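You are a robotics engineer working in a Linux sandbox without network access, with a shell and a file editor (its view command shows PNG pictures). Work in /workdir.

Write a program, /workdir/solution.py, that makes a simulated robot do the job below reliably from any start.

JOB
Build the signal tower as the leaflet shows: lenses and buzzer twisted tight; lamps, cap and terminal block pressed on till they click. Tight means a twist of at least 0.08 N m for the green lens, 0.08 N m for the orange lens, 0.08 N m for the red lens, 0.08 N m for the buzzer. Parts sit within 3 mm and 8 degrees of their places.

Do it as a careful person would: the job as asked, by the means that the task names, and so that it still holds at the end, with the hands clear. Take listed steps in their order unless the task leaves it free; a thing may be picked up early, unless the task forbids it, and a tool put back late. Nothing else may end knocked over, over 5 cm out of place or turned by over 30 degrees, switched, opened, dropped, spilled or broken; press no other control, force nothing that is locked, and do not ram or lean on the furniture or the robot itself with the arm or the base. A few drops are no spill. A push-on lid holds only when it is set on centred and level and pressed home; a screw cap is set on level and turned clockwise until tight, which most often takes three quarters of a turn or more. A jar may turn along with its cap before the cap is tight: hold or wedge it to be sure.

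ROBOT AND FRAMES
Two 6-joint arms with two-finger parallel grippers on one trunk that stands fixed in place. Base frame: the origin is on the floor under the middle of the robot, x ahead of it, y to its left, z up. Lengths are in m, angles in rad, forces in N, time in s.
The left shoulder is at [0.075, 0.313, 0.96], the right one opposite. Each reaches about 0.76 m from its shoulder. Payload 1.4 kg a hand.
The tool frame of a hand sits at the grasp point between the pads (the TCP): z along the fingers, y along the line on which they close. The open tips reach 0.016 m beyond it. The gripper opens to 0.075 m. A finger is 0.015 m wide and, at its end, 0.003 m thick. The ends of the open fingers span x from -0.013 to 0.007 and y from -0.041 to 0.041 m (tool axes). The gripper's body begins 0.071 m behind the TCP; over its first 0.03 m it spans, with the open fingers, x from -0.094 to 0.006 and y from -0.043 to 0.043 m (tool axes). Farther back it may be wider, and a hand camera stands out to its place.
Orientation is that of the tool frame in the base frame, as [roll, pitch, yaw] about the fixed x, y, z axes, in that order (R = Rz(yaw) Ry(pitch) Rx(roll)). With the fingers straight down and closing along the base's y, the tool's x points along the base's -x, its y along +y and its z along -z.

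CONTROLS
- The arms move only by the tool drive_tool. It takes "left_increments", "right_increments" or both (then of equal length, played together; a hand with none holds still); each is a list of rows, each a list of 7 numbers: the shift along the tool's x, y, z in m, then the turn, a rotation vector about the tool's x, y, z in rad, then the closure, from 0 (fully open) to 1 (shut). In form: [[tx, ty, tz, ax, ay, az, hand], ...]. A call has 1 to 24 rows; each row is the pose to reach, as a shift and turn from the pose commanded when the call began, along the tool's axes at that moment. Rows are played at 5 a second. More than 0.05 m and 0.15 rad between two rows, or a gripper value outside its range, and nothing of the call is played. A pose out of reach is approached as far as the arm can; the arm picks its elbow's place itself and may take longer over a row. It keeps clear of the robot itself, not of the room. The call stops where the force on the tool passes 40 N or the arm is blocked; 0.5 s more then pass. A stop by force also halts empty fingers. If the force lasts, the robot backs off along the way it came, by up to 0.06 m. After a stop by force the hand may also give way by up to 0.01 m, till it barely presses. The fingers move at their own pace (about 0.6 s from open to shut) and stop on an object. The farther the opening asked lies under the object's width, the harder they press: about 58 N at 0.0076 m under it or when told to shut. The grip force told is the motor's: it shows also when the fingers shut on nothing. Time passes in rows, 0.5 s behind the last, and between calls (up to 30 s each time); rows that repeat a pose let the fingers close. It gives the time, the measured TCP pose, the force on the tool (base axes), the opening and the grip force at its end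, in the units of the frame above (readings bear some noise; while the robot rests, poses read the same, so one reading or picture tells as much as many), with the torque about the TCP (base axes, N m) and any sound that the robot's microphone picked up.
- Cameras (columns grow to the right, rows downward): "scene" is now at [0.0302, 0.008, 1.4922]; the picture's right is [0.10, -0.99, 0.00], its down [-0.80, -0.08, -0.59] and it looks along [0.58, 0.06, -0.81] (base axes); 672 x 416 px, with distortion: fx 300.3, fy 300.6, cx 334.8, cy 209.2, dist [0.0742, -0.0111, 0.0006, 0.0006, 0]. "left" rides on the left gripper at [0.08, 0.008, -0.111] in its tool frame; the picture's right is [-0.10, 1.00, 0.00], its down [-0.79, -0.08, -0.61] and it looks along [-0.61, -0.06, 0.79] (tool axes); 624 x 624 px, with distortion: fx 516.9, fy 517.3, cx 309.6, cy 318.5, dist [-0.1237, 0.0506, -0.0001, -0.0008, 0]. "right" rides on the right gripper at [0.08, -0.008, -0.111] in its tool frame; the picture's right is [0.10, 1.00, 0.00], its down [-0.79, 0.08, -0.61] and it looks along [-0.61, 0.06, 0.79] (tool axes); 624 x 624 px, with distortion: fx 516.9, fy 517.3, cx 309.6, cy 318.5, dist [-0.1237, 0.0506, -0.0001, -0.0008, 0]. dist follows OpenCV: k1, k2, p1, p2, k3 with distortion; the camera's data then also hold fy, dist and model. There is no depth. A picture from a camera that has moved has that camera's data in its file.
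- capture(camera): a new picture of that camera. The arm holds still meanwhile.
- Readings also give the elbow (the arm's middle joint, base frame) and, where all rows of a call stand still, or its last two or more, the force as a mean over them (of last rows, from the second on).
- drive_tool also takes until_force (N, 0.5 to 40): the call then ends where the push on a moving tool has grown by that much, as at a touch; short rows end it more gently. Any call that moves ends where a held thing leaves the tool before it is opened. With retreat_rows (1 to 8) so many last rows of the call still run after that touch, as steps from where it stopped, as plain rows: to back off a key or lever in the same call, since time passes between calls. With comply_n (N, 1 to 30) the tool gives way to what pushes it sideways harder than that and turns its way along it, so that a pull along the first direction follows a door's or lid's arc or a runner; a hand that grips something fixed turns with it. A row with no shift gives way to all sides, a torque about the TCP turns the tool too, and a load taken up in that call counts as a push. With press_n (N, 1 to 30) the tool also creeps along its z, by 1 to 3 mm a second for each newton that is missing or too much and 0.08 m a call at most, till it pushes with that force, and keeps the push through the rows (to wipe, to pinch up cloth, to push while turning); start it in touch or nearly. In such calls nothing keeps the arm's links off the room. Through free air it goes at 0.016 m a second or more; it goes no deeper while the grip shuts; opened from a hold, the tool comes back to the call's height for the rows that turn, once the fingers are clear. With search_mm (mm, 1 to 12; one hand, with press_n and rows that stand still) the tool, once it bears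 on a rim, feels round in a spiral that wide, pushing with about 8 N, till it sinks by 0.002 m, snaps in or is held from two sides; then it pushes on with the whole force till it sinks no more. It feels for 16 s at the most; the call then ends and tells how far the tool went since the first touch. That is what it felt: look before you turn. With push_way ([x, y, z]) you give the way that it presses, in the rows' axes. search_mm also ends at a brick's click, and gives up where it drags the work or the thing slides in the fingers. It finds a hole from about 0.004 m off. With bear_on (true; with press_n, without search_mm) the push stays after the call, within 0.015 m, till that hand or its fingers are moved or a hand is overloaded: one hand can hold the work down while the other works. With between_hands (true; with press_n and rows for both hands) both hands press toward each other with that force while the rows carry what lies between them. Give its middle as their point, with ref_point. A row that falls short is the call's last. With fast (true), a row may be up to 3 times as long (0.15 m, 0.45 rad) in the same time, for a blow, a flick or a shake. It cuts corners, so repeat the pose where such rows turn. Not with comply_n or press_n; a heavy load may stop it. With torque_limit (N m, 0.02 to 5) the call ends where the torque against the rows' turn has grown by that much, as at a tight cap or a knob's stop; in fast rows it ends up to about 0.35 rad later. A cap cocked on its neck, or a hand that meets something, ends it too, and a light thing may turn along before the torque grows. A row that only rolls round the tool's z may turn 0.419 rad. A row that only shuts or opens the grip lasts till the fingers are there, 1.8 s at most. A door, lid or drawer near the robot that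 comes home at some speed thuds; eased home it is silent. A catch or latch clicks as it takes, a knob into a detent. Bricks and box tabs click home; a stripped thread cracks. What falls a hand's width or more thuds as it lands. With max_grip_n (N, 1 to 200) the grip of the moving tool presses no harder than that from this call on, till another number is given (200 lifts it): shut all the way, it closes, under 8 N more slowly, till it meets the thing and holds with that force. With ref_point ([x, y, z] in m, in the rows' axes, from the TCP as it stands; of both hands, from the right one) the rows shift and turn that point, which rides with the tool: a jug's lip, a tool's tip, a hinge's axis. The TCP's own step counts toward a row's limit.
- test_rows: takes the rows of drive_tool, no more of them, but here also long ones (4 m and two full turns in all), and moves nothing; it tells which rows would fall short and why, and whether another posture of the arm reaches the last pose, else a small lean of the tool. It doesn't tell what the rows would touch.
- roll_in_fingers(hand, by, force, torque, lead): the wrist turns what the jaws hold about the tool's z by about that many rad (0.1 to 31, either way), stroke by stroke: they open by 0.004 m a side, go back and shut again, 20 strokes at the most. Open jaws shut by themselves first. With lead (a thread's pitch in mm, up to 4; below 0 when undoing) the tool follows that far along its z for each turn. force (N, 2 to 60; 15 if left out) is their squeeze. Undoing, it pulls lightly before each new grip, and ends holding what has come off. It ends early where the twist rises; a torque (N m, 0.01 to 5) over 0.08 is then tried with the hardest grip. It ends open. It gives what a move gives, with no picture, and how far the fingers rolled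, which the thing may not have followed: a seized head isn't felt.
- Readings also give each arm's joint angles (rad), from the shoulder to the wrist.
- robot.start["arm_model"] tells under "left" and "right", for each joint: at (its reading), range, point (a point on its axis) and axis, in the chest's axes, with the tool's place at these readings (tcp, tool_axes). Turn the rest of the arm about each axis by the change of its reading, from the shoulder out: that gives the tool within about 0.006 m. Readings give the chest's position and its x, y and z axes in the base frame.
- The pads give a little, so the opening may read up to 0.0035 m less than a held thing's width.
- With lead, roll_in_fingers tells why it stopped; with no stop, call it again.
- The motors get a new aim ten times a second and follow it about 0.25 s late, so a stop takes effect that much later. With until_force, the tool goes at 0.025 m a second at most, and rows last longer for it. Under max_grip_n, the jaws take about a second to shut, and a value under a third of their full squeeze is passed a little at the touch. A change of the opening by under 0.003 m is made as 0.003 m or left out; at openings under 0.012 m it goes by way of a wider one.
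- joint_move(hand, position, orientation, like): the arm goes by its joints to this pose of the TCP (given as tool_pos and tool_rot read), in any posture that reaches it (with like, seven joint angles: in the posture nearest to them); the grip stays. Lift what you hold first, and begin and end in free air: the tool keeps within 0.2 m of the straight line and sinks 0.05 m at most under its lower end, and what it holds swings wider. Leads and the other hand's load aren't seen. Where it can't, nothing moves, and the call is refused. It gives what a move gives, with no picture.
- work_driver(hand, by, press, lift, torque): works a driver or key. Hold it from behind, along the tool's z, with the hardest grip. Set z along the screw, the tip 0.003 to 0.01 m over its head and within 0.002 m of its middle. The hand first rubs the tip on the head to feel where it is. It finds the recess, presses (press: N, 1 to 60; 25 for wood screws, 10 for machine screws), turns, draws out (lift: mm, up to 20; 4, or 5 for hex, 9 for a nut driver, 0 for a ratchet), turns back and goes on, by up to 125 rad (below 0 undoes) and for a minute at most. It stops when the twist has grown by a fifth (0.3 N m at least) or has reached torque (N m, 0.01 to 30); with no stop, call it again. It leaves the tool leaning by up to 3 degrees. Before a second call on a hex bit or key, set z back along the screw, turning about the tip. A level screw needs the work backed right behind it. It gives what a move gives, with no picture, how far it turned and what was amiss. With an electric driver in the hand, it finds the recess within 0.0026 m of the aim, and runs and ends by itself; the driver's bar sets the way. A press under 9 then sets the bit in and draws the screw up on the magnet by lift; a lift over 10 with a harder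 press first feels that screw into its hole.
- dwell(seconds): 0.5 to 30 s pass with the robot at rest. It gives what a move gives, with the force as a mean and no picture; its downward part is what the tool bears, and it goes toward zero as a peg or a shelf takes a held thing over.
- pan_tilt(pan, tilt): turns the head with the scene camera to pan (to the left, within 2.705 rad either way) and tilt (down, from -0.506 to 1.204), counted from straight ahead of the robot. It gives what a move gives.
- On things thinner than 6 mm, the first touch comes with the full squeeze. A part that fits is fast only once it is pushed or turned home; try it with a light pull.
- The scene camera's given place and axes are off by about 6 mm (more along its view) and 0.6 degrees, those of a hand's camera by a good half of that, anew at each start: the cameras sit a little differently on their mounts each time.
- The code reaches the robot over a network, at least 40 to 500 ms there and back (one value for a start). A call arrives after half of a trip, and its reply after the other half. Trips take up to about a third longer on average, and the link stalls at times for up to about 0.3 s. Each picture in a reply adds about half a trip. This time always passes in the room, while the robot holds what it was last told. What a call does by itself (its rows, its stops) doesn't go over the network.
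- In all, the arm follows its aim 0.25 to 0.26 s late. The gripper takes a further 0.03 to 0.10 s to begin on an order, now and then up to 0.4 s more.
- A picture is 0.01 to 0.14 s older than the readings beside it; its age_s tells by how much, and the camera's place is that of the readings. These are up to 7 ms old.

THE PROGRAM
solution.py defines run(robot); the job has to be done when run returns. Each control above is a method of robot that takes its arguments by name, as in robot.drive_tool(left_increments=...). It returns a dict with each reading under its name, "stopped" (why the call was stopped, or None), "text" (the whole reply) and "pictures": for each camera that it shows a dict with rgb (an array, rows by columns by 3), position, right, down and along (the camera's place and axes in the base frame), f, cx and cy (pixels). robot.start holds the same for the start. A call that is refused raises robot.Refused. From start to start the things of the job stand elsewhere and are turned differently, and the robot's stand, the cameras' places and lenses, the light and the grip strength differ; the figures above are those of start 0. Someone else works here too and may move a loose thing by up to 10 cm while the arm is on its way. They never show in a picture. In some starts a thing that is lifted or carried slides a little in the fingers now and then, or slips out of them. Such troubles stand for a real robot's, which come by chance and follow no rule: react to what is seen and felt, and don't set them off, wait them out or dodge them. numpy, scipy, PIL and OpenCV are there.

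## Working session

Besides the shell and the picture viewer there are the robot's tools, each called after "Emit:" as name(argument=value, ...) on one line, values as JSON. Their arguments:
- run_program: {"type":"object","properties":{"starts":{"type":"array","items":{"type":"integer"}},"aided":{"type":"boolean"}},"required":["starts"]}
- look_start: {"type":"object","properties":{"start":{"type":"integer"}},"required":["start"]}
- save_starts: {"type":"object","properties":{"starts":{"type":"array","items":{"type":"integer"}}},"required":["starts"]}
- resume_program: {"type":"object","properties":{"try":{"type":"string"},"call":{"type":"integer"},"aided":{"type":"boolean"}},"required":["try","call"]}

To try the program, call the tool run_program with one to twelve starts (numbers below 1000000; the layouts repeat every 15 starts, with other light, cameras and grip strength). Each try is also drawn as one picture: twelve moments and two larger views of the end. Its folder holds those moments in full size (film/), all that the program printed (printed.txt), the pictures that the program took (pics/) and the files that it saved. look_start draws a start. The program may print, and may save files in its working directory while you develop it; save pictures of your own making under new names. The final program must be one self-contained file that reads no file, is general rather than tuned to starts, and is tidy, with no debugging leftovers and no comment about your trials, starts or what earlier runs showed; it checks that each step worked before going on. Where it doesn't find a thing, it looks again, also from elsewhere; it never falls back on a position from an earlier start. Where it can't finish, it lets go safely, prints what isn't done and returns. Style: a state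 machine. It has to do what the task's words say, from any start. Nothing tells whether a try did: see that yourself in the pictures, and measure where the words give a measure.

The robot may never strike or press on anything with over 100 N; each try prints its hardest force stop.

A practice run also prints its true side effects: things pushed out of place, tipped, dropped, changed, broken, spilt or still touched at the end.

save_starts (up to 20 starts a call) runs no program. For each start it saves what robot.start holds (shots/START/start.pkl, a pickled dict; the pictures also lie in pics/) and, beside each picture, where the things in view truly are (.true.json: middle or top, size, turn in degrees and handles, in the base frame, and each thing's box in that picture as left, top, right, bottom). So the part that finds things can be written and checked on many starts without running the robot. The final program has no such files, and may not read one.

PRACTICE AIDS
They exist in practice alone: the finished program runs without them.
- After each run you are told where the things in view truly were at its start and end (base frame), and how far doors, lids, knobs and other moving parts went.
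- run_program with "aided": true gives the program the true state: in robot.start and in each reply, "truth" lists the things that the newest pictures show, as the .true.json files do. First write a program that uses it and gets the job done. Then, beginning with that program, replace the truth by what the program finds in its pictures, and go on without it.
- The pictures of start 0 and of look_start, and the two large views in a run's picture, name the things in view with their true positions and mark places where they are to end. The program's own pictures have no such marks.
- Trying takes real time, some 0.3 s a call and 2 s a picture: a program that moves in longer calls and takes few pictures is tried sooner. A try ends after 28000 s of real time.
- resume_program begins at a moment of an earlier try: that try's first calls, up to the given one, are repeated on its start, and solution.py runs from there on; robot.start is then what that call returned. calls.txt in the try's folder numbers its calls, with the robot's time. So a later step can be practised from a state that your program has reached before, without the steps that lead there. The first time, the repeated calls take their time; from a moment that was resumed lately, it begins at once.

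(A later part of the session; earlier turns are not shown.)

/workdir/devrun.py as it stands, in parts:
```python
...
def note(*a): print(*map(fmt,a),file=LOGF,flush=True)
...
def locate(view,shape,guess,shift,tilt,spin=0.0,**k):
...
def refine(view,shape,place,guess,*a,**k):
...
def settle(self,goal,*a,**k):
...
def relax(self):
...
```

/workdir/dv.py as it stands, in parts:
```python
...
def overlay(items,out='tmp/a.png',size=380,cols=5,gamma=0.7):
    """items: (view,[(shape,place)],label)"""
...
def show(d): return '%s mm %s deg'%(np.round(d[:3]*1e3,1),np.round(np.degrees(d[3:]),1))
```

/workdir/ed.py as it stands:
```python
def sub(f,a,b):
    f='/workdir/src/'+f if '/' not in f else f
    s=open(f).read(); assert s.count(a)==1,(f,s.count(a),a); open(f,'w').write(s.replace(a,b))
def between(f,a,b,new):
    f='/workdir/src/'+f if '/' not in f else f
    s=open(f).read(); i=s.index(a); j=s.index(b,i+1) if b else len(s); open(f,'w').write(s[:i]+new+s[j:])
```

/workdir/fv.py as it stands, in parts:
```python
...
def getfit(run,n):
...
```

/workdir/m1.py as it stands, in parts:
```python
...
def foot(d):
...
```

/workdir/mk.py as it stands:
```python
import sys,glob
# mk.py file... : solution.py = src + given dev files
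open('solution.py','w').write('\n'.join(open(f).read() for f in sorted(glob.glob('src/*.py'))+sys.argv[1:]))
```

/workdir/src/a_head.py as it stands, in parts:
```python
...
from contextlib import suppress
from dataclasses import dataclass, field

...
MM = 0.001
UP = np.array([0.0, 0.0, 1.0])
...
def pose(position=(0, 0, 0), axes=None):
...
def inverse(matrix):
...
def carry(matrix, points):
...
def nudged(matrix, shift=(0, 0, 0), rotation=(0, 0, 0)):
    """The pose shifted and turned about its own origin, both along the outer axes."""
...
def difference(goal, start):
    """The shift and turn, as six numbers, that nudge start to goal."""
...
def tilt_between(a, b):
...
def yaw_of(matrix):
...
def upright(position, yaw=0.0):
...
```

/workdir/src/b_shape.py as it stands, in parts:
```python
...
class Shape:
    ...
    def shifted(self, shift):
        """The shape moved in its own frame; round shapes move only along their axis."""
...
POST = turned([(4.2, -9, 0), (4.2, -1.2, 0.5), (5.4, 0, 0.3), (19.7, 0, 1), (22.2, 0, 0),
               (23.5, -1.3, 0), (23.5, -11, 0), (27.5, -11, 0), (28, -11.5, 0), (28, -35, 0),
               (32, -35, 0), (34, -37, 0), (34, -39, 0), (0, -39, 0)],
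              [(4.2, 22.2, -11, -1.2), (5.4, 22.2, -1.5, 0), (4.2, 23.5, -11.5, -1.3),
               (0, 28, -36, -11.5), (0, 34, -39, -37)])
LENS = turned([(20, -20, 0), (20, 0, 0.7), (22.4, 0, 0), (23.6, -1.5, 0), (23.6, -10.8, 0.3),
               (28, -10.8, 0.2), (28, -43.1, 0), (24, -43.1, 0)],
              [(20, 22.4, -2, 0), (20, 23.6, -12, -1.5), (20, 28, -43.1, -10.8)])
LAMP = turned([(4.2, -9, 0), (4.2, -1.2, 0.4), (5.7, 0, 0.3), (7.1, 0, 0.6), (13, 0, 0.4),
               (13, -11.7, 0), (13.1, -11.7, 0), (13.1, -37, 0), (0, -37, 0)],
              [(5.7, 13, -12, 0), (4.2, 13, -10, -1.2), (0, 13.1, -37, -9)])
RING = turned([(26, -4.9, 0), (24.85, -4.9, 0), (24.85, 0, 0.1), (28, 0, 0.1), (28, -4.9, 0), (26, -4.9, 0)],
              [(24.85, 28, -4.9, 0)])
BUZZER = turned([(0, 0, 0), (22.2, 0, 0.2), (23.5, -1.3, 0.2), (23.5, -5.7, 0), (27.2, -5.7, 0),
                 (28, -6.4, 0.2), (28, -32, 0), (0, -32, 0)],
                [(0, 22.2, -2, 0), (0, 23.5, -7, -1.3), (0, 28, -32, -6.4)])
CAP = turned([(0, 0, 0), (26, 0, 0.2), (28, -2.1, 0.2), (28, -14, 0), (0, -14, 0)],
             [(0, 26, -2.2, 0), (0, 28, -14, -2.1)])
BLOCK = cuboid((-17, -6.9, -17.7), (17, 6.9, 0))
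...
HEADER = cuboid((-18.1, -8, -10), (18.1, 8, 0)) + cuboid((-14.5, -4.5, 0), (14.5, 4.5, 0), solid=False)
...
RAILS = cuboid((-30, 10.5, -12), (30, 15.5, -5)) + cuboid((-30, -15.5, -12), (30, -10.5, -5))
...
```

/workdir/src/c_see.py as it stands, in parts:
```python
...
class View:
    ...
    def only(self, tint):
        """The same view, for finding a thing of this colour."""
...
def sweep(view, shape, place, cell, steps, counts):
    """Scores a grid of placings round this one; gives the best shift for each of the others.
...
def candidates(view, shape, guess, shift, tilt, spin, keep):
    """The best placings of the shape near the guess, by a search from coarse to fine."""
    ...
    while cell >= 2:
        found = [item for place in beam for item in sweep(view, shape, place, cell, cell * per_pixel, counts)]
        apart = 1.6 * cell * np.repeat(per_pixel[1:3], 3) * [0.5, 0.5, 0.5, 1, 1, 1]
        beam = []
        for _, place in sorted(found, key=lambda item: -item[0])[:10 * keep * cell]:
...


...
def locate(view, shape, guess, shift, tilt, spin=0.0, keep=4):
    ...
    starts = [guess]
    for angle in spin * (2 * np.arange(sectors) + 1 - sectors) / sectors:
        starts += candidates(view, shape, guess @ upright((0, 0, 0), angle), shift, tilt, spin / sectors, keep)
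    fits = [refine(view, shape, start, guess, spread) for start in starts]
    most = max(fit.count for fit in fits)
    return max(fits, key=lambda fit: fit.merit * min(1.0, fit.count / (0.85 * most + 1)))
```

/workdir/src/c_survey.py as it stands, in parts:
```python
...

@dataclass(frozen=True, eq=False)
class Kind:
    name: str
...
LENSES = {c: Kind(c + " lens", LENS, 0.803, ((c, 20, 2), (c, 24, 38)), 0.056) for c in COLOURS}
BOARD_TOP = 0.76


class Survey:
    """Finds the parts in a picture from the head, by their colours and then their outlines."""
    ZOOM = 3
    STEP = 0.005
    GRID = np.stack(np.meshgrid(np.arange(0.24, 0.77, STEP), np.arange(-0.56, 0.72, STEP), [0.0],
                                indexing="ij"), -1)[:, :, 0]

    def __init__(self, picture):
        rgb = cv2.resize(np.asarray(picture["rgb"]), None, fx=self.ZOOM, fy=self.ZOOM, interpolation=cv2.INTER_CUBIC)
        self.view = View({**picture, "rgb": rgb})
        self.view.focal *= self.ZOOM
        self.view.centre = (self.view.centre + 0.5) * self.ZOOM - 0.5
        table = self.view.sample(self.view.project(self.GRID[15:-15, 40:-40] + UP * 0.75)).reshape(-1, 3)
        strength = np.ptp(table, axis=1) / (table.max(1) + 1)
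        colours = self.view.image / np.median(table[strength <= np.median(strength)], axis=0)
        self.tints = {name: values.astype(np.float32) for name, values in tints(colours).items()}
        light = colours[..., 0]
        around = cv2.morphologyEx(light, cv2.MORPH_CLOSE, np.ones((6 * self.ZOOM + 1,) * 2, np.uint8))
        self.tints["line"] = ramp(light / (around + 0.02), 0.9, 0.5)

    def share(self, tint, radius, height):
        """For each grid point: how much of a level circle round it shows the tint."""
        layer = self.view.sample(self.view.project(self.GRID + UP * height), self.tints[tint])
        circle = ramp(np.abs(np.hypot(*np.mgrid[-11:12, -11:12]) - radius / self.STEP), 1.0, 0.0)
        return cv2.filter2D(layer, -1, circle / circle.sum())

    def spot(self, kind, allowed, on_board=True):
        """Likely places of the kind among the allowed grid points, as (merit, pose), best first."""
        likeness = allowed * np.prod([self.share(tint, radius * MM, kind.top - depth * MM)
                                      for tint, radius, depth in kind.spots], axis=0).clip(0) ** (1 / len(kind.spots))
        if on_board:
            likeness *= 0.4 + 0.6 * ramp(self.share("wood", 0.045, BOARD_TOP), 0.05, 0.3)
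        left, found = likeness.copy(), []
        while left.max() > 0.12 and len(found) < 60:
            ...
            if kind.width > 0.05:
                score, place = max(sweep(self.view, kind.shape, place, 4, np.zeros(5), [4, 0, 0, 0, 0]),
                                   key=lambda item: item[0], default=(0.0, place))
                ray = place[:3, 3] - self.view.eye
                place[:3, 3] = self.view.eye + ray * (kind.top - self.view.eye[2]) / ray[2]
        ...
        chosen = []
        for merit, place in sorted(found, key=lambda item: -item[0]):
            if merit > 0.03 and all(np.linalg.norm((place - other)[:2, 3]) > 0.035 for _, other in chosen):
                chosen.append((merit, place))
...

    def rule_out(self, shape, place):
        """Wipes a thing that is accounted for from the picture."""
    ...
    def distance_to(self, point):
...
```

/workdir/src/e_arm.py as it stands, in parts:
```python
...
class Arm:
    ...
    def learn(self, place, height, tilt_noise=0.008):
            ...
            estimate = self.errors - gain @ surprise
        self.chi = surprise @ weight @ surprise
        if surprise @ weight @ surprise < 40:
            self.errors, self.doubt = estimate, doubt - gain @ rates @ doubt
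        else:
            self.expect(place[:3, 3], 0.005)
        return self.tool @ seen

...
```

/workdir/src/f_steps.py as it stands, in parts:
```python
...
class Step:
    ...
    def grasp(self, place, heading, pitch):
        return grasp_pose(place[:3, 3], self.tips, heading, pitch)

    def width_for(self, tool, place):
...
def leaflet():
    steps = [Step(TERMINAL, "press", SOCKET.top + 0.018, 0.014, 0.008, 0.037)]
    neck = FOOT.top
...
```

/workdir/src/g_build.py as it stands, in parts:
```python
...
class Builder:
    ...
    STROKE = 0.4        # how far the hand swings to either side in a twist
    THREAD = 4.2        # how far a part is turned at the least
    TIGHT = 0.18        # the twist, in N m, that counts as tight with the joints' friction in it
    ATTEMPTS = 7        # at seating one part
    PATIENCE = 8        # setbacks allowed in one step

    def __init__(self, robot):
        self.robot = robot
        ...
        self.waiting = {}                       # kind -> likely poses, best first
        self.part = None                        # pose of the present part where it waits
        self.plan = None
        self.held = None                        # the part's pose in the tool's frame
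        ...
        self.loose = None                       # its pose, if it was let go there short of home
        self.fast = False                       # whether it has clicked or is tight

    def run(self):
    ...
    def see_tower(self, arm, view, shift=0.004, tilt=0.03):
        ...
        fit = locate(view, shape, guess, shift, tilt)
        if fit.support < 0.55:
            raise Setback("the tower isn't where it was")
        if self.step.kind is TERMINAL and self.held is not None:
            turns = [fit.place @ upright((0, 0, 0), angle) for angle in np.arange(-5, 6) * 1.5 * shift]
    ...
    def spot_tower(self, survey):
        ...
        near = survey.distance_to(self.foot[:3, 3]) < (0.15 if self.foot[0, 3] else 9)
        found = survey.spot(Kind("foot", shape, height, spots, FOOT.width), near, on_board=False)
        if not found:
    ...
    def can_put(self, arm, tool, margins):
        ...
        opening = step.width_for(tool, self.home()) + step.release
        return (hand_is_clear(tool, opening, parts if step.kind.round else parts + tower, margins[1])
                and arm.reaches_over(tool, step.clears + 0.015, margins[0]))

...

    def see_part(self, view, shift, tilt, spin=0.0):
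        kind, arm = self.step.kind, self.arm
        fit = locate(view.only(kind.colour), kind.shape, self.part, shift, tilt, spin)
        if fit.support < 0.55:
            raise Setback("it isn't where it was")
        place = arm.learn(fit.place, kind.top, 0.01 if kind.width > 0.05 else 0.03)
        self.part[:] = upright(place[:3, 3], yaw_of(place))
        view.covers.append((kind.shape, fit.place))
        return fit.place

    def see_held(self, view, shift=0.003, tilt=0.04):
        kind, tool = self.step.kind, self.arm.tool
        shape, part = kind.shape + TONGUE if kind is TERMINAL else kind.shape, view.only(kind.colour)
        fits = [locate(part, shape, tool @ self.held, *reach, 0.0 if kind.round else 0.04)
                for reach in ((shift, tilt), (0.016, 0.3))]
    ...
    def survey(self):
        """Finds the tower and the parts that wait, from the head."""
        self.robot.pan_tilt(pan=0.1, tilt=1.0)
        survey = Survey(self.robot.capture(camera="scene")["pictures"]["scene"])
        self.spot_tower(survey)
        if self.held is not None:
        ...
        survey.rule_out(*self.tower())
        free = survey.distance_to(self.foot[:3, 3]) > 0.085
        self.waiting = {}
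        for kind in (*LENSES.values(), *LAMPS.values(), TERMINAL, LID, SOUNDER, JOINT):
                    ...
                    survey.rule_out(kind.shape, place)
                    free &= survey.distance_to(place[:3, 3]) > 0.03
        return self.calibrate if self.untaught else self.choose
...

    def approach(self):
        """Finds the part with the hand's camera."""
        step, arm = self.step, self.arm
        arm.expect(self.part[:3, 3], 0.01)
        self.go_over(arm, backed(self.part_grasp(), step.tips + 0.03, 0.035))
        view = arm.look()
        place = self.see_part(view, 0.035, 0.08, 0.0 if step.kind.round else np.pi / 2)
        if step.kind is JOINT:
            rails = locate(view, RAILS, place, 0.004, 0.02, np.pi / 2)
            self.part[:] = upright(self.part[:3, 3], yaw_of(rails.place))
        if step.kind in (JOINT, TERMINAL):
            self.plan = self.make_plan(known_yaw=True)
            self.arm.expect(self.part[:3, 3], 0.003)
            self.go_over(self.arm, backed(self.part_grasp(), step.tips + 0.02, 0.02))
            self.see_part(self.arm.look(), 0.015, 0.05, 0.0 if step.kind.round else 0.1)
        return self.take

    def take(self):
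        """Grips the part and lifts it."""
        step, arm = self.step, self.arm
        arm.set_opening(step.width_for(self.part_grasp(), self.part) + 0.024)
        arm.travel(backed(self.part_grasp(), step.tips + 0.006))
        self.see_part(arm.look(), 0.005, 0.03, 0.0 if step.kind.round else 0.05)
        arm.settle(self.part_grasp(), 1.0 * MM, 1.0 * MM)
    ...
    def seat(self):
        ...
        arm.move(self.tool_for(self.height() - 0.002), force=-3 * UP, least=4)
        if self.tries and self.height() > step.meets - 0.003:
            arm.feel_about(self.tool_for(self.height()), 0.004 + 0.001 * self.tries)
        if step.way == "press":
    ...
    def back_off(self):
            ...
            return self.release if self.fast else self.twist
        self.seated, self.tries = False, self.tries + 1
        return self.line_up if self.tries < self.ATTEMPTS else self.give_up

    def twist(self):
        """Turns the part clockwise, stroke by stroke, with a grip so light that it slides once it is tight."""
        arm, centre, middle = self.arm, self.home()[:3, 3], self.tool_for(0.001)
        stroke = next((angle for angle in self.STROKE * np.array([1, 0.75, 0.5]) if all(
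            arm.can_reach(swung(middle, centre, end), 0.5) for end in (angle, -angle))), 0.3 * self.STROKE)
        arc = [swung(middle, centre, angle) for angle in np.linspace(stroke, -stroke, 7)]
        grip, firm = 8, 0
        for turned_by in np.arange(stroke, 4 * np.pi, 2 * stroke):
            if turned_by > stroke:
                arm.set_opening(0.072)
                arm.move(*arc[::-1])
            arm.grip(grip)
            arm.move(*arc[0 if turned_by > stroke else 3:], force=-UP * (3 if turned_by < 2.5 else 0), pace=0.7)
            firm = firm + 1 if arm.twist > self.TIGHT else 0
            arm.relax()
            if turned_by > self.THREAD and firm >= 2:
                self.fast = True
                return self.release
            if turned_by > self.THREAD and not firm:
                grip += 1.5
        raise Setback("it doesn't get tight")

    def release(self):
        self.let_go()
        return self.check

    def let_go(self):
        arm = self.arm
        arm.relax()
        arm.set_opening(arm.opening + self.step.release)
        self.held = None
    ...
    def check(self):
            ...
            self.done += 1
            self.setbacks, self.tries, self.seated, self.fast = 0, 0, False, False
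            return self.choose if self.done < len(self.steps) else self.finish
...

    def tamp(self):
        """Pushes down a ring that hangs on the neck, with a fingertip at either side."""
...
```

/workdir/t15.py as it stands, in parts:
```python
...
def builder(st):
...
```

```bash
cd /workdir; kill -- -$(cat /tmp/bash_jobs.1000/03eadf791919/pid) 2>/dev/null; cp -r src tmp/src_v3; cat > tmp/e1.py <<'EOF'
from ed import *
# kinds: heights and resting levels
between('c_survey.py','@dataclass(frozen=True, eq=False)\nclass Kind','class Survey','''BOARD_TOP = 0.76
FLOORS = np.array([BOARD_TOP, 0.7515, 0.74])      # the boards, the foot's plate, the bench


@dataclass(frozen=True, eq=False)
class Kind:
    name: str
    shape: Shape
    top: float         # height of its top where it waits
    spots: tuple       # circles inside it, as (tint, radius, depth) in millimetres
    width: float       # across the fingers
    height: float
    round: bool = True

    @property
    def colour(self):
        """The tint that tells it from its background close up, if one does."""
        return {"line": "black", "pale": None, "plain": None}.get(self.spots[0][0], self.spots[0][0])

    def level_near(self, top):
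        """The nearest height at which its top can come to rest."""
        return self.top if abs(top - self.top) < 0.0045 else min(FLOORS + self.height, key=lambda z: abs(z - top))


COLOURS = ("green", "orange", "red")
FOOT = Kind("foot", POST, 0.791, (("pale", 10, 0), ("dark", 24, 30)), 0.056, 0.039)
SOCKET = Kind("header", HEADER, 0.7625, (("green", 5, 2), ("green", 7, 8)), 0.036, 0.011, False)
TERMINAL = Kind("terminal block", BLOCK, 0.778, (("green", 5, 2), ("green", 6, 14)), 0.034, 0.026, False)
JOINT = Kind("joint ring", RING, 0.772, (("line", 26, 2),), 0.056, 0.005)
SOUNDER = Kind("buzzer", BUZZER, 0.792, (("plain", 18, 0), ("grey", 20, 30)), 0.056, 0.032)
LID = Kind("cap", CAP, 0.774, (("pale", 10, 0), ("pale", 22, 2)), 0.056, 0.014)
LAMPS = {c: Kind(c + " lamp", LAMP, 0.797, ((c, 9, 2), (c, 9, 32)), 0.026, 0.037) for c in COLOURS}
LENSES = {c: Kind(c + " lens", LENS, 0.803, ((c, 20, 2), (c, 24, 38)), 0.056, 0.043) for c in COLOURS}


''')
sub('c_survey.py','''    def __init__(self, picture):
''','''    def __init__(self, picture, misses):
        self.misses = misses      # (name, position) where a closer look didn't find the thing
''')
sub('c_survey.py','''        for merit, place in sorted(found, key=lambda item: -item[0]):
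            if merit > 0.03''','''        for merit, place in sorted(found, key=lambda item: -item[0] * self.credit(kind, item[1])):
            if merit > 0.03''')
sub('c_survey.py','''    def rule_out(self''','''    def credit(self, kind, place):
        return 0.25 ** sum(name == kind.name and np.linalg.norm(position[:2] - place[:2, 3]) < 0.03
                           for name, position in self.misses)

    def rule_out(self''')
# arm
sub('e_arm.py','''        self.chi = surprise @ weight @ surprise
''','')
sub('e_arm.py','''        else:
            self.expect(place[:3, 3], 0.005)''','''        else:
            self.doubt += np.diag(np.square(4 * self.WANDER))
            self.expect(place[:3, 3], 0.005)''')
# steps
sub('f_steps.py','''        return grasp_pose(place[:3, 3], self.tips, heading, pitch)
''','''        """The tool's pose that takes the part at this place, with the fingertips just off the floor at the lowest."""
        top = place[:3, 3]
        floor = next((z for z in FLOORS if z < top[2] - 0.002), FLOORS[-1])
        tool = grasp_pose(top, min(self.tips, max(top[2] - floor - 0.0007, 0.004)), heading, pitch)
        return backed(tool, 0.0, 0.002 if self.kind is JOINT else 0.0)
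''')
sub('f_steps.py','SOCKET.top + 0.018, 0.014,','SOCKET.top + 0.018, 0.012,')
# builder
sub('g_build.py','''    THREAD = 4.2        # how far a part is turned at the least
''','''    THREAD = 3.7        # how far a part is turned at the least
''')
sub('g_build.py','''    PATIENCE = 8        # setbacks allowed in one step
''','''    PATIENCE = 8        # setbacks allowed in one step
    GAZES = ((0.1, 1.0), (0.1, 0.94), (0.22, 1.06), (-0.02, 1.06))      # the head's pan and tilt
''')
sub('g_build.py','''        self.part = None                        # pose of the present part where it waits
''','''        self.misses = []                        # (name, position) where a thing was sought in vain
        self.part = None                        # pose of the present part where it waits
''')
sub('g_build.py','''        self.fast = False                       # whether it has clicked or is tight
''','''        self.turned = 0.0                       # how far it has been twisted there
        self.fast = False                       # whether it has clicked or is tight
''')
sub('g_build.py','''        if fit.support < 0.55:
            raise Setback("the tower isn't where it was")''','''        if fit.support < 0.55:
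            self.misses.append((FOOT.name, self.foot[:3, 3].copy()))
            raise Setback("the tower isn't where it was")''')
sub('g_build.py','''Kind("foot", shape, height, spots, FOOT.width), near''','''replace(FOOT, shape=shape, top=height, spots=spots), near''')
sub('a_head.py','import dataclass, field','import dataclass, field, replace')
sub('g_build.py','''        return (hand_is_clear(tool, opening, parts if step.kind.round else parts + tower, margins[1])
''','''        return (carry(tool, FINGERTIP)[2] > SOCKET.top + 0.0015
                and hand_is_clear(tool, opening, parts if step.kind.round else parts + tower, margins[1])
''')
between('g_build.py','    def see_part(','    def see_held(','''    def see_part(self, view, shift, tilt, spin=0.0):
        kind, arm = self.step.kind, self.arm
        fit = locate(view.only(kind.colour), kind.shape, self.part, shift, tilt, spin)
        level = kind.level_near(fit.place[2, 3])
        if fit.support < 0.55 or abs(fit.place[2, 3] - level) > 0.01:
            raise Setback("it isn't where it was")
        self.part[:] = fit.place
        if tilt_between(fit.place[:3, 2], UP) < 0.08 or kind.width < 0.05:
            place = arm.learn(fit.place, level, 0.01 if kind.width > 0.05 else 0.03)
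            self.part[:] = upright(place[:3, 3], yaw_of(place))
        view.covers.append((kind.shape, fit.place))
        return fit.place

''')
sub('g_build.py','''        self.robot.pan_tilt(pan=0.1, tilt=1.0)
        survey = Survey(self.robot.capture(camera="scene")["pictures"]["scene"])
''','''        pan, tilt = self.GAZES[self.setbacks % len(self.GAZES)]
        self.robot.pan_tilt(pan=pan, tilt=tilt)
        survey = Survey(self.robot.capture(camera="scene")["pictures"]["scene"], self.misses)
''')
sub('g_build.py','''        free = survey.distance_to(self.foot[:3, 3]) > 0.085
''','''        survey.rule_out(HEADER + BLOCK.shifted(UP * 0.018), self.foot @ pose(HEADER_AT))
        free = ramp(survey.distance_to(self.foot[:3, 3]), 0.04, 0.1)
''')
sub('g_build.py','''free &= survey''','''free *= survey''')
between('g_build.py','    def approach(','    def take(','''    def approach(self):
        """Finds the part with the hand's camera, if need be from farther off and from another side."""
        step, arm, spot = self.step, self.arm, self.part[:3, 3].copy()
        arm.expect(spot, 0.01)
        for swing, rise, shift, tilt in ((0.0, 0.03, 0.035, 0.08), (0.25, 0.055, 0.045, 0.25)):
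            self.go_over(arm, swung(backed(self.part_grasp(), step.tips + rise, 0.005 + rise), spot, swing))
            view = arm.look()
            with suppress(Setback):
                place = self.see_part(view, shift, tilt, 0.0 if step.kind.round else np.pi / 2)
                break
        else:
            self.misses.append((step.kind.name, spot))
            raise Setback("it isn't where it was")
        if step.kind is JOINT:
            self.part[:] = locate(view, RAILS, place, 0.004, 0.02, np.pi / 2).place[:3, 0]
        if step.kind in (JOINT, TERMINAL) or np.linalg.norm(self.part[:3, 3] - spot) > 0.015:
            self.plan = self.make_plan(known_yaw=step.kind in (JOINT, TERMINAL))
            self.arm.expect(self.part[:3, 3], 0.003)
            self.go_over(self.arm, backed(self.part_grasp(), step.tips + 0.02, 0.02))
            self.see_part(self.arm.look(), 0.015, 0.05, 0.0 if step.kind.round else 0.1)
        return self.take

''')
sub('g_build.py','''            self.part[:] = locate(view, RAILS, place, 0.004, 0.02, np.pi / 2).place[:3, 0]
''','''            rails = locate(view, RAILS, place, 0.004, 0.02, np.pi / 2)
            self.part[:] = self.part @ upright((0, 0, 0), yaw_of(rails.place) - yaw_of(self.part))
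''')
sub('g_build.py','''        if self.tries and self.height() > step.meets - 0.003:
            arm.feel_about(self.tool_for(self.height()), 0.004 + 0.001 * self.tries)''','''        if (self.tries or step.kind is TERMINAL) and self.height() > step.meets - 0.003:
            arm.feel_about(self.tool_for(self.height()), min(0.004 + 0.001 * self.tries, 0.007))''')
sub('g_build.py','''        self.seated, self.tries = False, self.tries + 1
        return self.line_up if self.tries < self.ATTEMPTS else self.give_up
''','''        self.seated, self.turned = False, 0.0
        return self.try_again(self.bring)

    def try_again(self, state):
        self.tries, self.fast = self.tries + 1, False
        print(f"{self.step.kind.name}: it isn't home")
        return state if self.tries < self.ATTEMPTS else self.give_up
''')
between('g_build.py','    def twist(','    def release(','''    def twist(self):
        """Turns the part clockwise, stroke by stroke, with a grip so light that it slides once it is tight."""
        arm, home = self.arm, self.home()
        centre, middle = home[:3, 3], self.step.grasp(home, self.plan.put, self.plan.pitch)
        widest = next((angle for angle in self.STROKE * np.array([1, 0.75, 0.5]) if all(
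            arm.can_reach(swung(middle, centre, end), 0.5) for end in (angle, -angle))), 0.3 * self.STROKE)
        self.held = inverse(middle) @ home
        stroke, grip, firm = 0.0, 8, 0
        while self.turned < 4 * np.pi:
            running = self.turned + 2 * widest < self.THREAD - 0.2
            before, stroke = stroke, widest if running else min(widest, 0.17)
            arm.set_opening(0.072)
            arm.move(*(swung(middle, centre, angle) for angle in np.linspace(-before, stroke, 7)))
            if np.linalg.norm(difference(swung(middle, centre, stroke), arm.tool)[:2]) > 0.003:
                arm.settle(swung(middle, centre, stroke), 2 * MM, 4 * MM, tries=2)
            arm.grip(grip if running else grip + 2)
            arm.move(*(swung(middle, centre, angle) for angle in np.linspace(stroke, -stroke, 7)),
                     force=-3 * UP * running, pace=0.7, least=7)
            self.turned += 2 * stroke
            firm = firm + 1 if arm.twist > self.TIGHT else 0
            arm.relax()
            if self.turned > self.THREAD and firm >= 2:
                self.fast = True
                return self.release
            if self.turned > self.THREAD and not firm:
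                grip = min(grip + 1.5, 15)
        self.turned = 0.0
        raise Setback("it doesn't get tight")

''')
between('g_build.py','''            self.setbacks, self.tries, self.seated, self.fast = 0''','    def tamp(','''            self.setbacks, self.tries, self.turned, self.seated, self.fast, self.misses = 0, 0, 0.0, False, False, []
            return self.choose if self.done < len(self.steps) else self.finish
        if not sits:
            fit = locate(view.only(step.kind.colour), step.kind.shape, nudged(home, UP * 0.005), 0.012, 0.35)
        if fit.support < 0.5:
            self.seated, self.fast, self.turned = False, False, 0.0
            raise Setback("it has come off the tower")
        self.loose = fit.place
        hangs = step.kind is JOINT and np.linalg.norm((fit.place - home)[:2, 3]) < 0.006
        return self.try_again(self.tamp if hangs else self.regrip)

''')
# dev: log rejected sightings
sub('/workdir/devrun.py','JL=[]\n','''_learn=Arm.learn
def learn(self,place,height,*a):
    e=self.errors[:16].copy(); r=_learn(self,place,height,*a)
    if (e==self.errors[:16]).all(): note('  REJECT',self.side,'dz',(place[2,3]-height)*1e3,'tilt',np.degrees(tilt_between(place[:3,2],UP)))
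    return r
Arm.learn=learn
JL=[]
''')
EOF
PYTHONPATH=. python3 tmp/e1.py && python3 mk.py devrun.py && python3 -c "import solution" && cat t11.py | head -20; cat runs/018_start13/printed.txt
```

```text
from dv import *
def scenes():
    for d in sorted(glob.glob('runs/008_*'))+sorted(glob.glob('runs/006_*')):
        D=pickle.load(open(d+'/log.pkl','rb')); e=[e for e in D['log'] if e['cam']=='scene'][0]
        yield d,e['pic'],e['truth']
if __name__=='__main__':
    ims=[]
    for d,pic,T in scenes():
        v=View(pic); X,Y=np.meshgrid(np.arange(0.76,0.24,-0.002),np.arange(0.7,-0.54,-0.002),indexing='ij')
        o=v.sample(v.project(np.dstack([X,Y,X*0+0.775])),v.rgb.astype('f4'))
        mid=o[40:220,80:-60].reshape(-1,3); sat=np.ptp(mid,axis=1)/mid.max(1); white=np.median(mid[sat<np.percentile(sat,45)],0)
        print(d[-7:],white,np.median(mid[sat>np.percentile(sat,75)],0)/white)
        ims.append(np.clip(o/white*170,0,255).astype('u1')[:,:,::-1])
    cv2.imwrite('tmp/a.png',np.vstack([np.hstack([ims[i] for i in r]) for r in((0,1,3),(5,6,7),(8,9,10))]))
buzzer: it isn't where it was
buzzer: it isn't where it was
buzzer: it isn't where it was
buzzer: it isn't where it was
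The tower is built.
```

```bash
cd /workdir; cat > t33.py <<'EOF'
from t15 import *
from fv import load
_spot=Survey.spot
def spot(self,kind,*a,**k):
    r=_spot(self,kind,*a,**k); self.log=getattr(self,'log',{}); self.log[kind.name]=r; global S; S=self; return r
Survey.spot=spot
for run in sorted(sum((glob.glob('runs/'+a) for a in sys.argv[1:]),[])):
    st=int(run.split('start')[1]); lay=st%15
    p=sorted(p for p in glob.glob(run+'/pics/*scene.png') if not os.path.basename(p).startswith('000'))[0]
    T=builder(lay); b=builder(lay); b.foot=upright(UP*FOOT.top)
    b.robot.pan_tilt=lambda **k:None; b.robot.capture=lambda **k:{'pictures':{'scene':load(p[:-4])}}
    b.survey(); out=[]
    for kind,tr in [(FOOT,[T.foot])]+list(T.waiting.items()):
        if len(tr)<b.needed(kind): continue
        F=S.log[kind.name]; good=[m for m,q in F if min(np.linalg.norm((q-t)[:2,3]) for t in tr)<0.035]; bad=[(m,q) for m,q in F if min(np.linalg.norm((q-t)[:2,3]) for t in tr)>=0.035]
        g=good[len(tr)-1] if len(good)>=len(tr) else 0; m=bad[0][0] if bad else 0
        if m>0.6*g: out.append('%s %.2f/%.2f%s'%(kind.name,g,m,bad[0][1][:2,3] if bad else ''))
    print(run[5:],*out,flush=True)
EOF
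python3 t33.py '018*' '016*' 2>&1 | tail -20
```

```text
016_start1 green lamp 0.35/0.23[ 0.41 -0.28]
016_start2
016_start5 green lamp 0.33/0.20[ 0.34 -0.03] buzzer 0.15/0.11[0.7  0.06]
016_start7
018_start0 green lamp 0.34/0.21[ 0.47 -0.19]
018_start1 green lamp 0.35/0.23[ 0.41 -0.28]
018_start10 green lamp 0.34/0.22[ 0.31 -0.07] buzzer 0.16/0.11[0.65 0.02]
018_start11 green lamp 0.35/0.22[ 0.38 -0.23] buzzer 0.21/0.13[0.75 0.  ]
018_start12
018_start13 buzzer 0.13/0.10[0.48 0.61]
018_start14 green lamp 0.36/0.22[ 0.34 -0.11]
018_start3 green lamp 0.34/0.25[ 0.41 -0.32]
018_start4 buzzer 0.17/0.13[0.42 0.71]
018_start6 green lamp 0.35/0.21[ 0.43 -0.33]
018_start8 green lamp 0.34/0.24[ 0.31 -0.24]
018_start9 green lamp 0.30/0.21[ 0.35 -0.3 ] buzzer 0.15/0.14[ 0.77 -0.23]
```

```bash
cd /workdir; grep -A1 "## choose 11" runs/018_start13/dev.txt | grep plan; ls runs/018_start13/pics/*scene.png; cat > t34.py <<'EOF'
from t15 import *
from fv import load
ims=[]
for run,kind in [(r,SOUNDER) for r in sys.argv[1:]]:
  for p in sorted(p for p in glob.glob('runs/'+run+'/pics/*scene.png') if not os.path.basename(p).startswith('000'))[:2]:
    S=Survey(load(p[:-4]),[]); F=S.spot(kind,np.ones(S.GRID.shape[:2]))
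    print(p)
    for m,q in F[:5]:
        f=refine(S.view,kind.shape,q,q,[0.004]*3+[0.01]*3)
        print('   %.2f'%m,q[:2,3],'sc %.2f sup %.2f merit %.2f'%(f.score,f.support,f.merit)); ims.append((S.view,[(kind.shape,f.place)],'%.2f %.2f'%(m,f.merit)))
overlay(ims,size=220,cols=5)
EOF
python3 t34.py 018_start13 018_start9
```

```text
  plan right 0.7 0.149 0.573 part [619.7 -215.8 792.0] 0
  plan right 0.7 0.148 0.574 part [617.8 -216.8 792.0] 0
  plan right 0.7 0.149 0.574 part [619.7 -215.8 792.0] 0
  plan right 0.7 0.152 0.574 part [620.4 -214.0 792.0] 0
  plan right 0.7 0.149 0.574 part [619.7 -215.8 792.0] 0
runs/018_start13/pics/000_scene.png
runs/018_start13/pics/007_scene.png
runs/018_start13/pics/586_scene.png
runs/018_start13/pics/596_scene.png
runs/018_start13/pics/606_scene.png
runs/018_start13/pics/613_scene.png
runs/018_start13/pics/007_scene.png
   0.13 [ 0.62 -0.22] sc 0.38 sup 0.67 merit 0.44
   0.12 [0.57 0.03] sc 0.33 sup 0.46 merit 0.32
   0.10 [0.48 0.61] sc 0.18 sup 0.26 merit 0.14
   0.06 [0.63 0.23] sc 0.46 sup 0.59 merit 0.50
   0.05 [ 0.76 -0.13] sc 0.17 sup 0.24 merit 0.13
runs/018_start13/pics/586_scene.png
   0.12 [ 0.62 -0.22] sc 0.35 sup 0.58 merit 0.38
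   0.11 [ 0.78 -0.23] sc 0.33 sup 0.47 merit 0.32
   0.10 [0.48 0.61] sc 0.19 sup 0.30 merit 0.15
   0.06 [ 0.62 -0.56] sc 0.24 sup 0.37 merit 0.21
   0.05 [ 0.76 -0.13] sc 0.16 sup 0.23 merit 0.12
runs/018_start9/pics/007_scene.png
   0.15 [ 0.53 -0.26] sc 0.36 sup 0.64 merit 0.42
   0.14 [ 0.77 -0.23] sc 0.26 sup 0.37 merit 0.22
   0.11 [0.43 0.56] sc 0.19 sup 0.32 merit 0.16
   0.08 [ 0.24 -0.38] sc 0.15 sup 0.25 merit 0.11
   0.05 [ 0.61 -0.55] sc 0.17 sup 0.23 merit 0.13
runs/018_start9/pics/345_scene.png
   0.17 [ 0.54 -0.26] sc 0.37 sup 0.63 merit 0.41
   0.14 [ 0.77 -0.23] sc 0.26 sup 0.36 merit 0.22
   0.10 [0.43 0.56] sc 0.20 sup 0.31 merit 0.16
   0.07 [ 0.23 -0.38] sc 0.14 sup 0.24 merit 0.10
   0.05 [ 0.61 -0.56] sc 0.16 sup 0.27 merit 0.13
```

View /workdir/tmp/a.png

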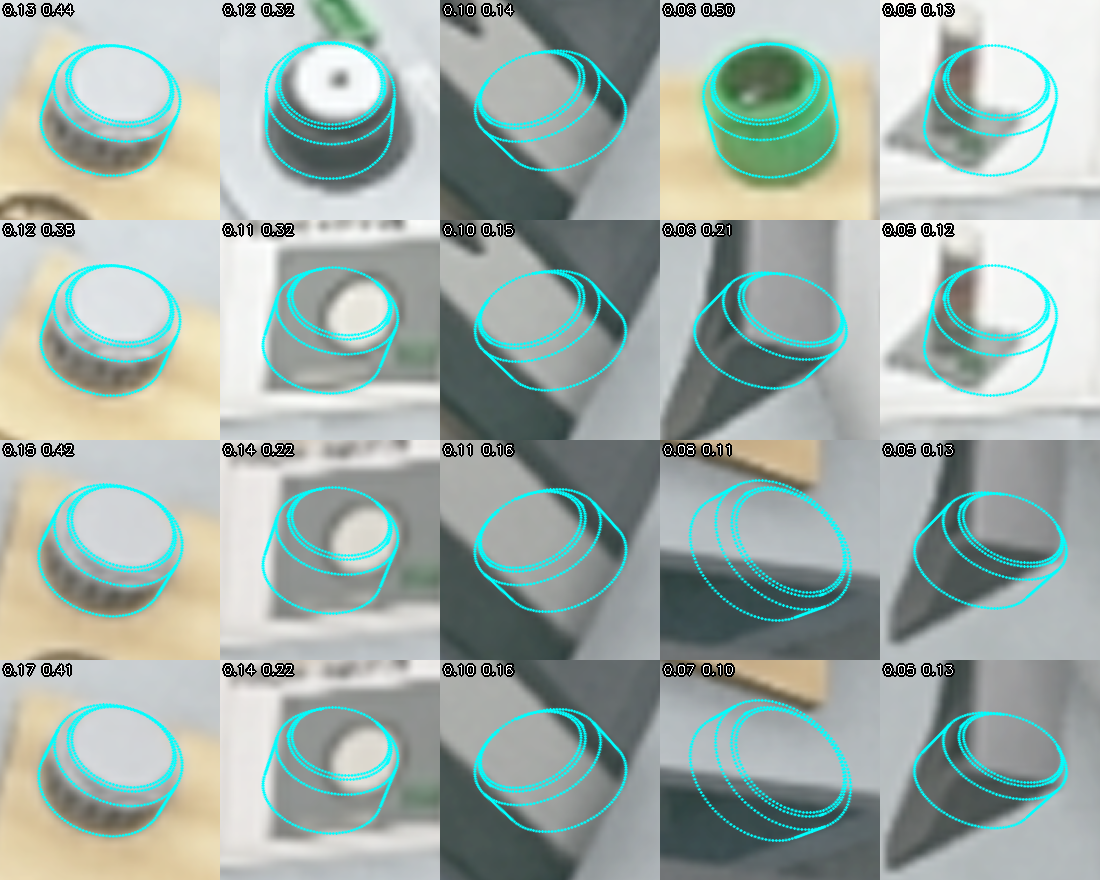

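```bash
cd /workdir; cat > t35.py <<'EOF'
from fv import *
items=[]
for n in (167,169,171,173,174):
    v,s,F=getfit('018_start13',n)
    g=refine(v,s,F['guess'],F['guess'],[0.01]*3+[0.04]*3,reaches=(8,6,4,3,2,1.5,1.5)); print(n,show(difference(g.place,F['guess'])),'%.2f %.2f %d'%(g.score,g.support,g.count), 'was %.2f %.2f'%(F['score'],F['support']))
    c=candidates(v,s,F['guess'],0.035,0.08,0,4)
    for p in c:
        f=refine(v,s,p,F['guess'],[0.0175]*3+[0.04,0.04,1e-4]); print('     ',show(difference(p,F['guess'])),'%.2f %.2f %d'%(f.score,f.support,f.count))
    items.append((v,[(s,F['place']),(s,F['guess'])],str(n)))
overlay(items,size=380,cols=5)
EOF
python3 t35.py
```

```text
167 [ 0.2  0.6 -0.7] mm [-0.7  1.3  0. ] deg 0.20 0.32 333 was 0.46 0.57
      [-13.4 -33.1  54.8] mm [-4.3  8.   0.5] deg 0.40 0.48 277
      [-19.9 -34.4  55.9] mm [-4.3 10.6  0.7] deg 0.47 0.57 291
      [ -6.7 -32.3  54.3] mm [-4.3 10.6  0.7] deg 0.31 0.36 251
      [ -1.3 -31.   49.7] mm [-4.3  3.1 -0.1] deg 0.43 0.52 260
169 [-0.8 -0.1  0.2] mm [-0.7 -0.7  0. ] deg 0.20 0.34 339 was 0.52 0.62
      [ -0.8 -30.9  51.5] mm [-4.3  5.6  0. ] deg 0.46 0.57 258
      [  5.7 -30.1  50.2] mm [-4.2 15.7  1.3] deg 0.28 0.32 234
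      [ -0.8 -30.9  51.5] mm [-4.2 15.7  1.3] deg 0.52 0.63 256
      [-11.9 -34.7  58.3] mm [ 0.7 14.6 -1.2] deg 0.43 0.53 236
171 [ 4.   0.8 -2.5] mm [-0.2 -0.1 -0. ] deg 0.20 0.31 337 was 0.50 0.60
      [-12.5 -33.1  56. ] mm [-4.2 10.5  0.7] deg 0.50 0.59 278
      [-12.7 -33.2  54.7] mm [-4.2  5.5  0.4] deg 0.42 0.49 279
      [ -0.4 -31.1  51.6] mm [-4.3  5.6  0. ] deg 0.46 0.56 258
      [-18.9 -34.4  57.2] mm [-4.2 10.5  0.7] deg 0.47 0.54 292
173 [-2.7  1.8 -0.6] mm [-0.3 -0.3 -0. ] deg 0.53 0.89 337 was 0.45 0.54
      [-13.  -34.1  54.7] mm [-4.2  8.   0.5] deg 0.41 0.47 283
      [-19.4 -34.6  56.4] mm [-4.2 10.5  0.7] deg 0.45 0.53 297
      [ -6.2 -33.3  54.8] mm [-4.2 10.5  0.7] deg 0.31 0.37 251
      [-12.8 -32.1  55.7] mm [-9.3  8.   0.2] deg 0.30 0.40 277
174 [ 2.8 -0.3 -1.8] mm [-0.2  0.1 -0. ] deg 0.20 0.34 337 was 0.56 0.91
      [-12.1 -35.1  54.4] mm [ 0.4  9.5 -0.4] deg 0.42 0.48 281
      [ -5.7 -34.   52.6] mm [ 0.3  6.9 -0.3] deg 0.38 0.47 267
      [-18.6 -35.6  55.6] mm [ 0.4  9.5 -0.4] deg 0.46 0.52 292
      [-1.2  3.5 -1.7] mm [ 0.2 -2.5  0. ] deg 0.56 0.90 337
```

View /workdir/tmp/a.png

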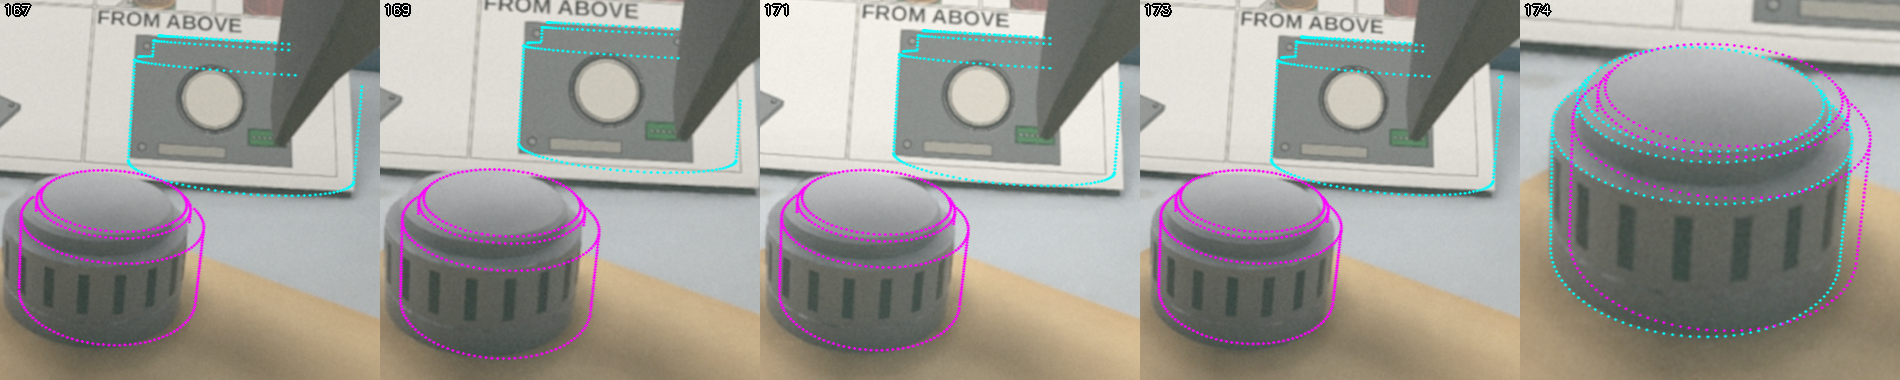

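```bash
cd /workdir; cat > tmp/e2.py <<'EOF'
from ed import *
sub('c_see.py','''        found = [item for place in beam for item in sweep(view, shape, place, cell, cell * per_pixel, counts)]
''','''        found = [item for place in beam for item in sweep(view, shape, place, cell, cell * per_pixel, counts)
                 if np.linalg.norm((item[1] - guess)[:3, 3]) < 1.3 * shift + 0.005]
''')
sub('c_see.py','''    for angle in spin * (2 * np.arange(sectors) + 1 - sectors) / sectors:
        starts += candidates(view, shape, guess @ upright((0, 0, 0), angle), shift, tilt, spin / sectors, keep)
''','''    for angle in spin * (2 * np.arange(sectors) + 1 - sectors) / sectors:
        for reach in (shift, shift / 3) if shift > 0.018 else (shift,):
            starts += candidates(view, shape, guess @ upright((0, 0, 0), angle), reach, tilt, spin / sectors, keep)
''')
sub('c_survey.py','''                score, place = max(sweep(self.view, kind.shape, place, 4, np.zeros(5), [4, 0, 0, 0, 0]),
                                   key=lambda item: item[0], default=(0.0, place))
''','''                _, place = max(sweep(self.view, kind.shape, place, 4, np.zeros(5), [4, 0, 0, 0, 0]),
                               key=lambda item: item[0], default=(0.0, place))
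                score = refine(self.view, kind.shape, place, place, [0.004] * 3 + [0.01] * 3, (4, 2, 1.5)).merit
''')
EOF
PYTHONPATH=. python3 tmp/e2.py; cat > t36.py <<'EOF'
from fv import *
steps=leaflet(); n=0; t0=time.time()
for run in sorted(sum((glob.glob('runs/'+a) for a in sys.argv[1:]),[])):
    FF=pickle.load(open(run+'/fits.pkl','rb'))
    for F in FF:
        if F['args'] is None or F['args'][0]<0.015 or F['who']=='see_held': continue
        v,s,_=getfit(run,F['n'])
        if F['who']=='see_part': v=v.only(steps[F['step']].kind.colour)
        f=locate(v,s,F['guess'],*F['args']); n+=1
        d=np.linalg.norm((f.place-F['place'])[:3,3])
        if d>0.002 or f.support<F['support']-0.08: print(run[5:],F['n'],F['who'],F['step'],'d %.1f'%(d*1e3),'sup %.2f -> %.2f'%(F['support'],f.support),show(difference(f.place,F['guess'])),flush=True)
print(n,time.time()-t0)
EOF
(python3 t36.py '018_start1?' 018_start0 > tmp/o1 2>&1 &  python3 t36.py '018_start[1-9]' > tmp/o2 2>&1; wait); cat tmp/o1 tmp/o2;  python3 t33.py '018*' '016*' 2>&1 | tail -20
```

```text
018_start13 167 see_part 11 d 69.5 sup 0.57 -> 0.91 [-2.4  4.6 -0.5] mm [-0.3 -0.3 -0. ] deg
018_start13 169 see_part 11 d 64.1 sup 0.62 -> 0.92 [-0.3  4.8 -0.5] mm [-0.4 -0.3  0. ] deg
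018_start13 171 see_part 11 d 67.1 sup 0.60 -> 0.88 [-2.   3.7 -0.5] mm [-0.3 -0.3  0. ] deg
018_start13 173 see_part 11 d 68.4 sup 0.54 -> 0.89 [-2.7  1.8 -0.6] mm [-0.3 -0.3 -0. ] deg
018_start14 125 see_part 9 d 3.4 sup 0.91 -> 0.57 [-45.1 -23.8  -2.1] mm [ 0.8  5.  -0. ] deg
213 378.31546568870544
241 422.94482159614563
Still running in the background as job /tmp/bash_jobs.1000/5ddae587c487 (pid 5838).
```

```bash
cd /workdir; cat > tmp/e3.py <<'EOF'
from ed import *
sub('c_see.py','''                 if np.linalg.norm((item[1] - guess)[:3, 3]) < 1.3 * shift + 0.005]
''','''                 if abs(item[1][2, 3] - guess[2, 3]) < 1.1 * shift + 0.005]
''')
EOF
PYTHONPATH=. python3 tmp/e3.py; cat > t37.py <<'EOF'
from fv import *
steps=leaflet()
for run,n in [('018_start13',167),('018_start13',169),('018_start13',171),('018_start13',173),('018_start14',125)]:
    v,s,F=getfit(run,n); v=v.only(steps[F['step']].kind.colour); f=locate(v,s,F['guess'],*F['args']); print(n,'%.2f'%f.support,show(difference(f.place,F['guess'])))
EOF
python3 t37.py; sleep 100; cat /tmp/bash_jobs.1000/5ddae587c487/stdout | tail -17
```

```text
167 0.91 [-2.4  4.6 -0.5] mm [-0.3 -0.3 -0. ] deg
169 0.92 [-0.3  4.8 -0.5] mm [-0.4 -0.3  0. ] deg
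171 0.88 [-2.   3.7 -0.5] mm [-0.3 -0.3  0. ] deg
173 0.89 [-2.7  1.8 -0.6] mm [-0.3 -0.3 -0. ] deg
125 0.91 [-48.1 -23.8  -0.5] mm [0.8 0.5 0. ] deg
241 422.94482159614563
016_start1 green lamp 0.35/0.23[ 0.41 -0.28]
016_start2
016_start5 green lamp 0.33/0.20[ 0.34 -0.03]
016_start7
018_start0 green lamp 0.34/0.21[ 0.47 -0.19]
018_start1 green lamp 0.35/0.23[ 0.41 -0.28]
018_start10 green lamp 0.34/0.22[ 0.31 -0.07]
018_start11 green lamp 0.35/0.22[ 0.38 -0.23]
018_start12
018_start13
018_start14 green lamp 0.36/0.22[ 0.34 -0.11]
018_start3 green lamp 0.34/0.25[ 0.41 -0.32]
018_start4
018_start6 green lamp 0.35/0.21[ 0.43 -0.33]
018_start8 green lamp 0.34/0.24[ 0.31 -0.24]
018_start9 green lamp 0.30/0.21[ 0.35 -0.3 ]
```

```bash
cd /workdir; python3 mk.py devrun.py && python3 -c "import solution"
```

```text
(no output)
```

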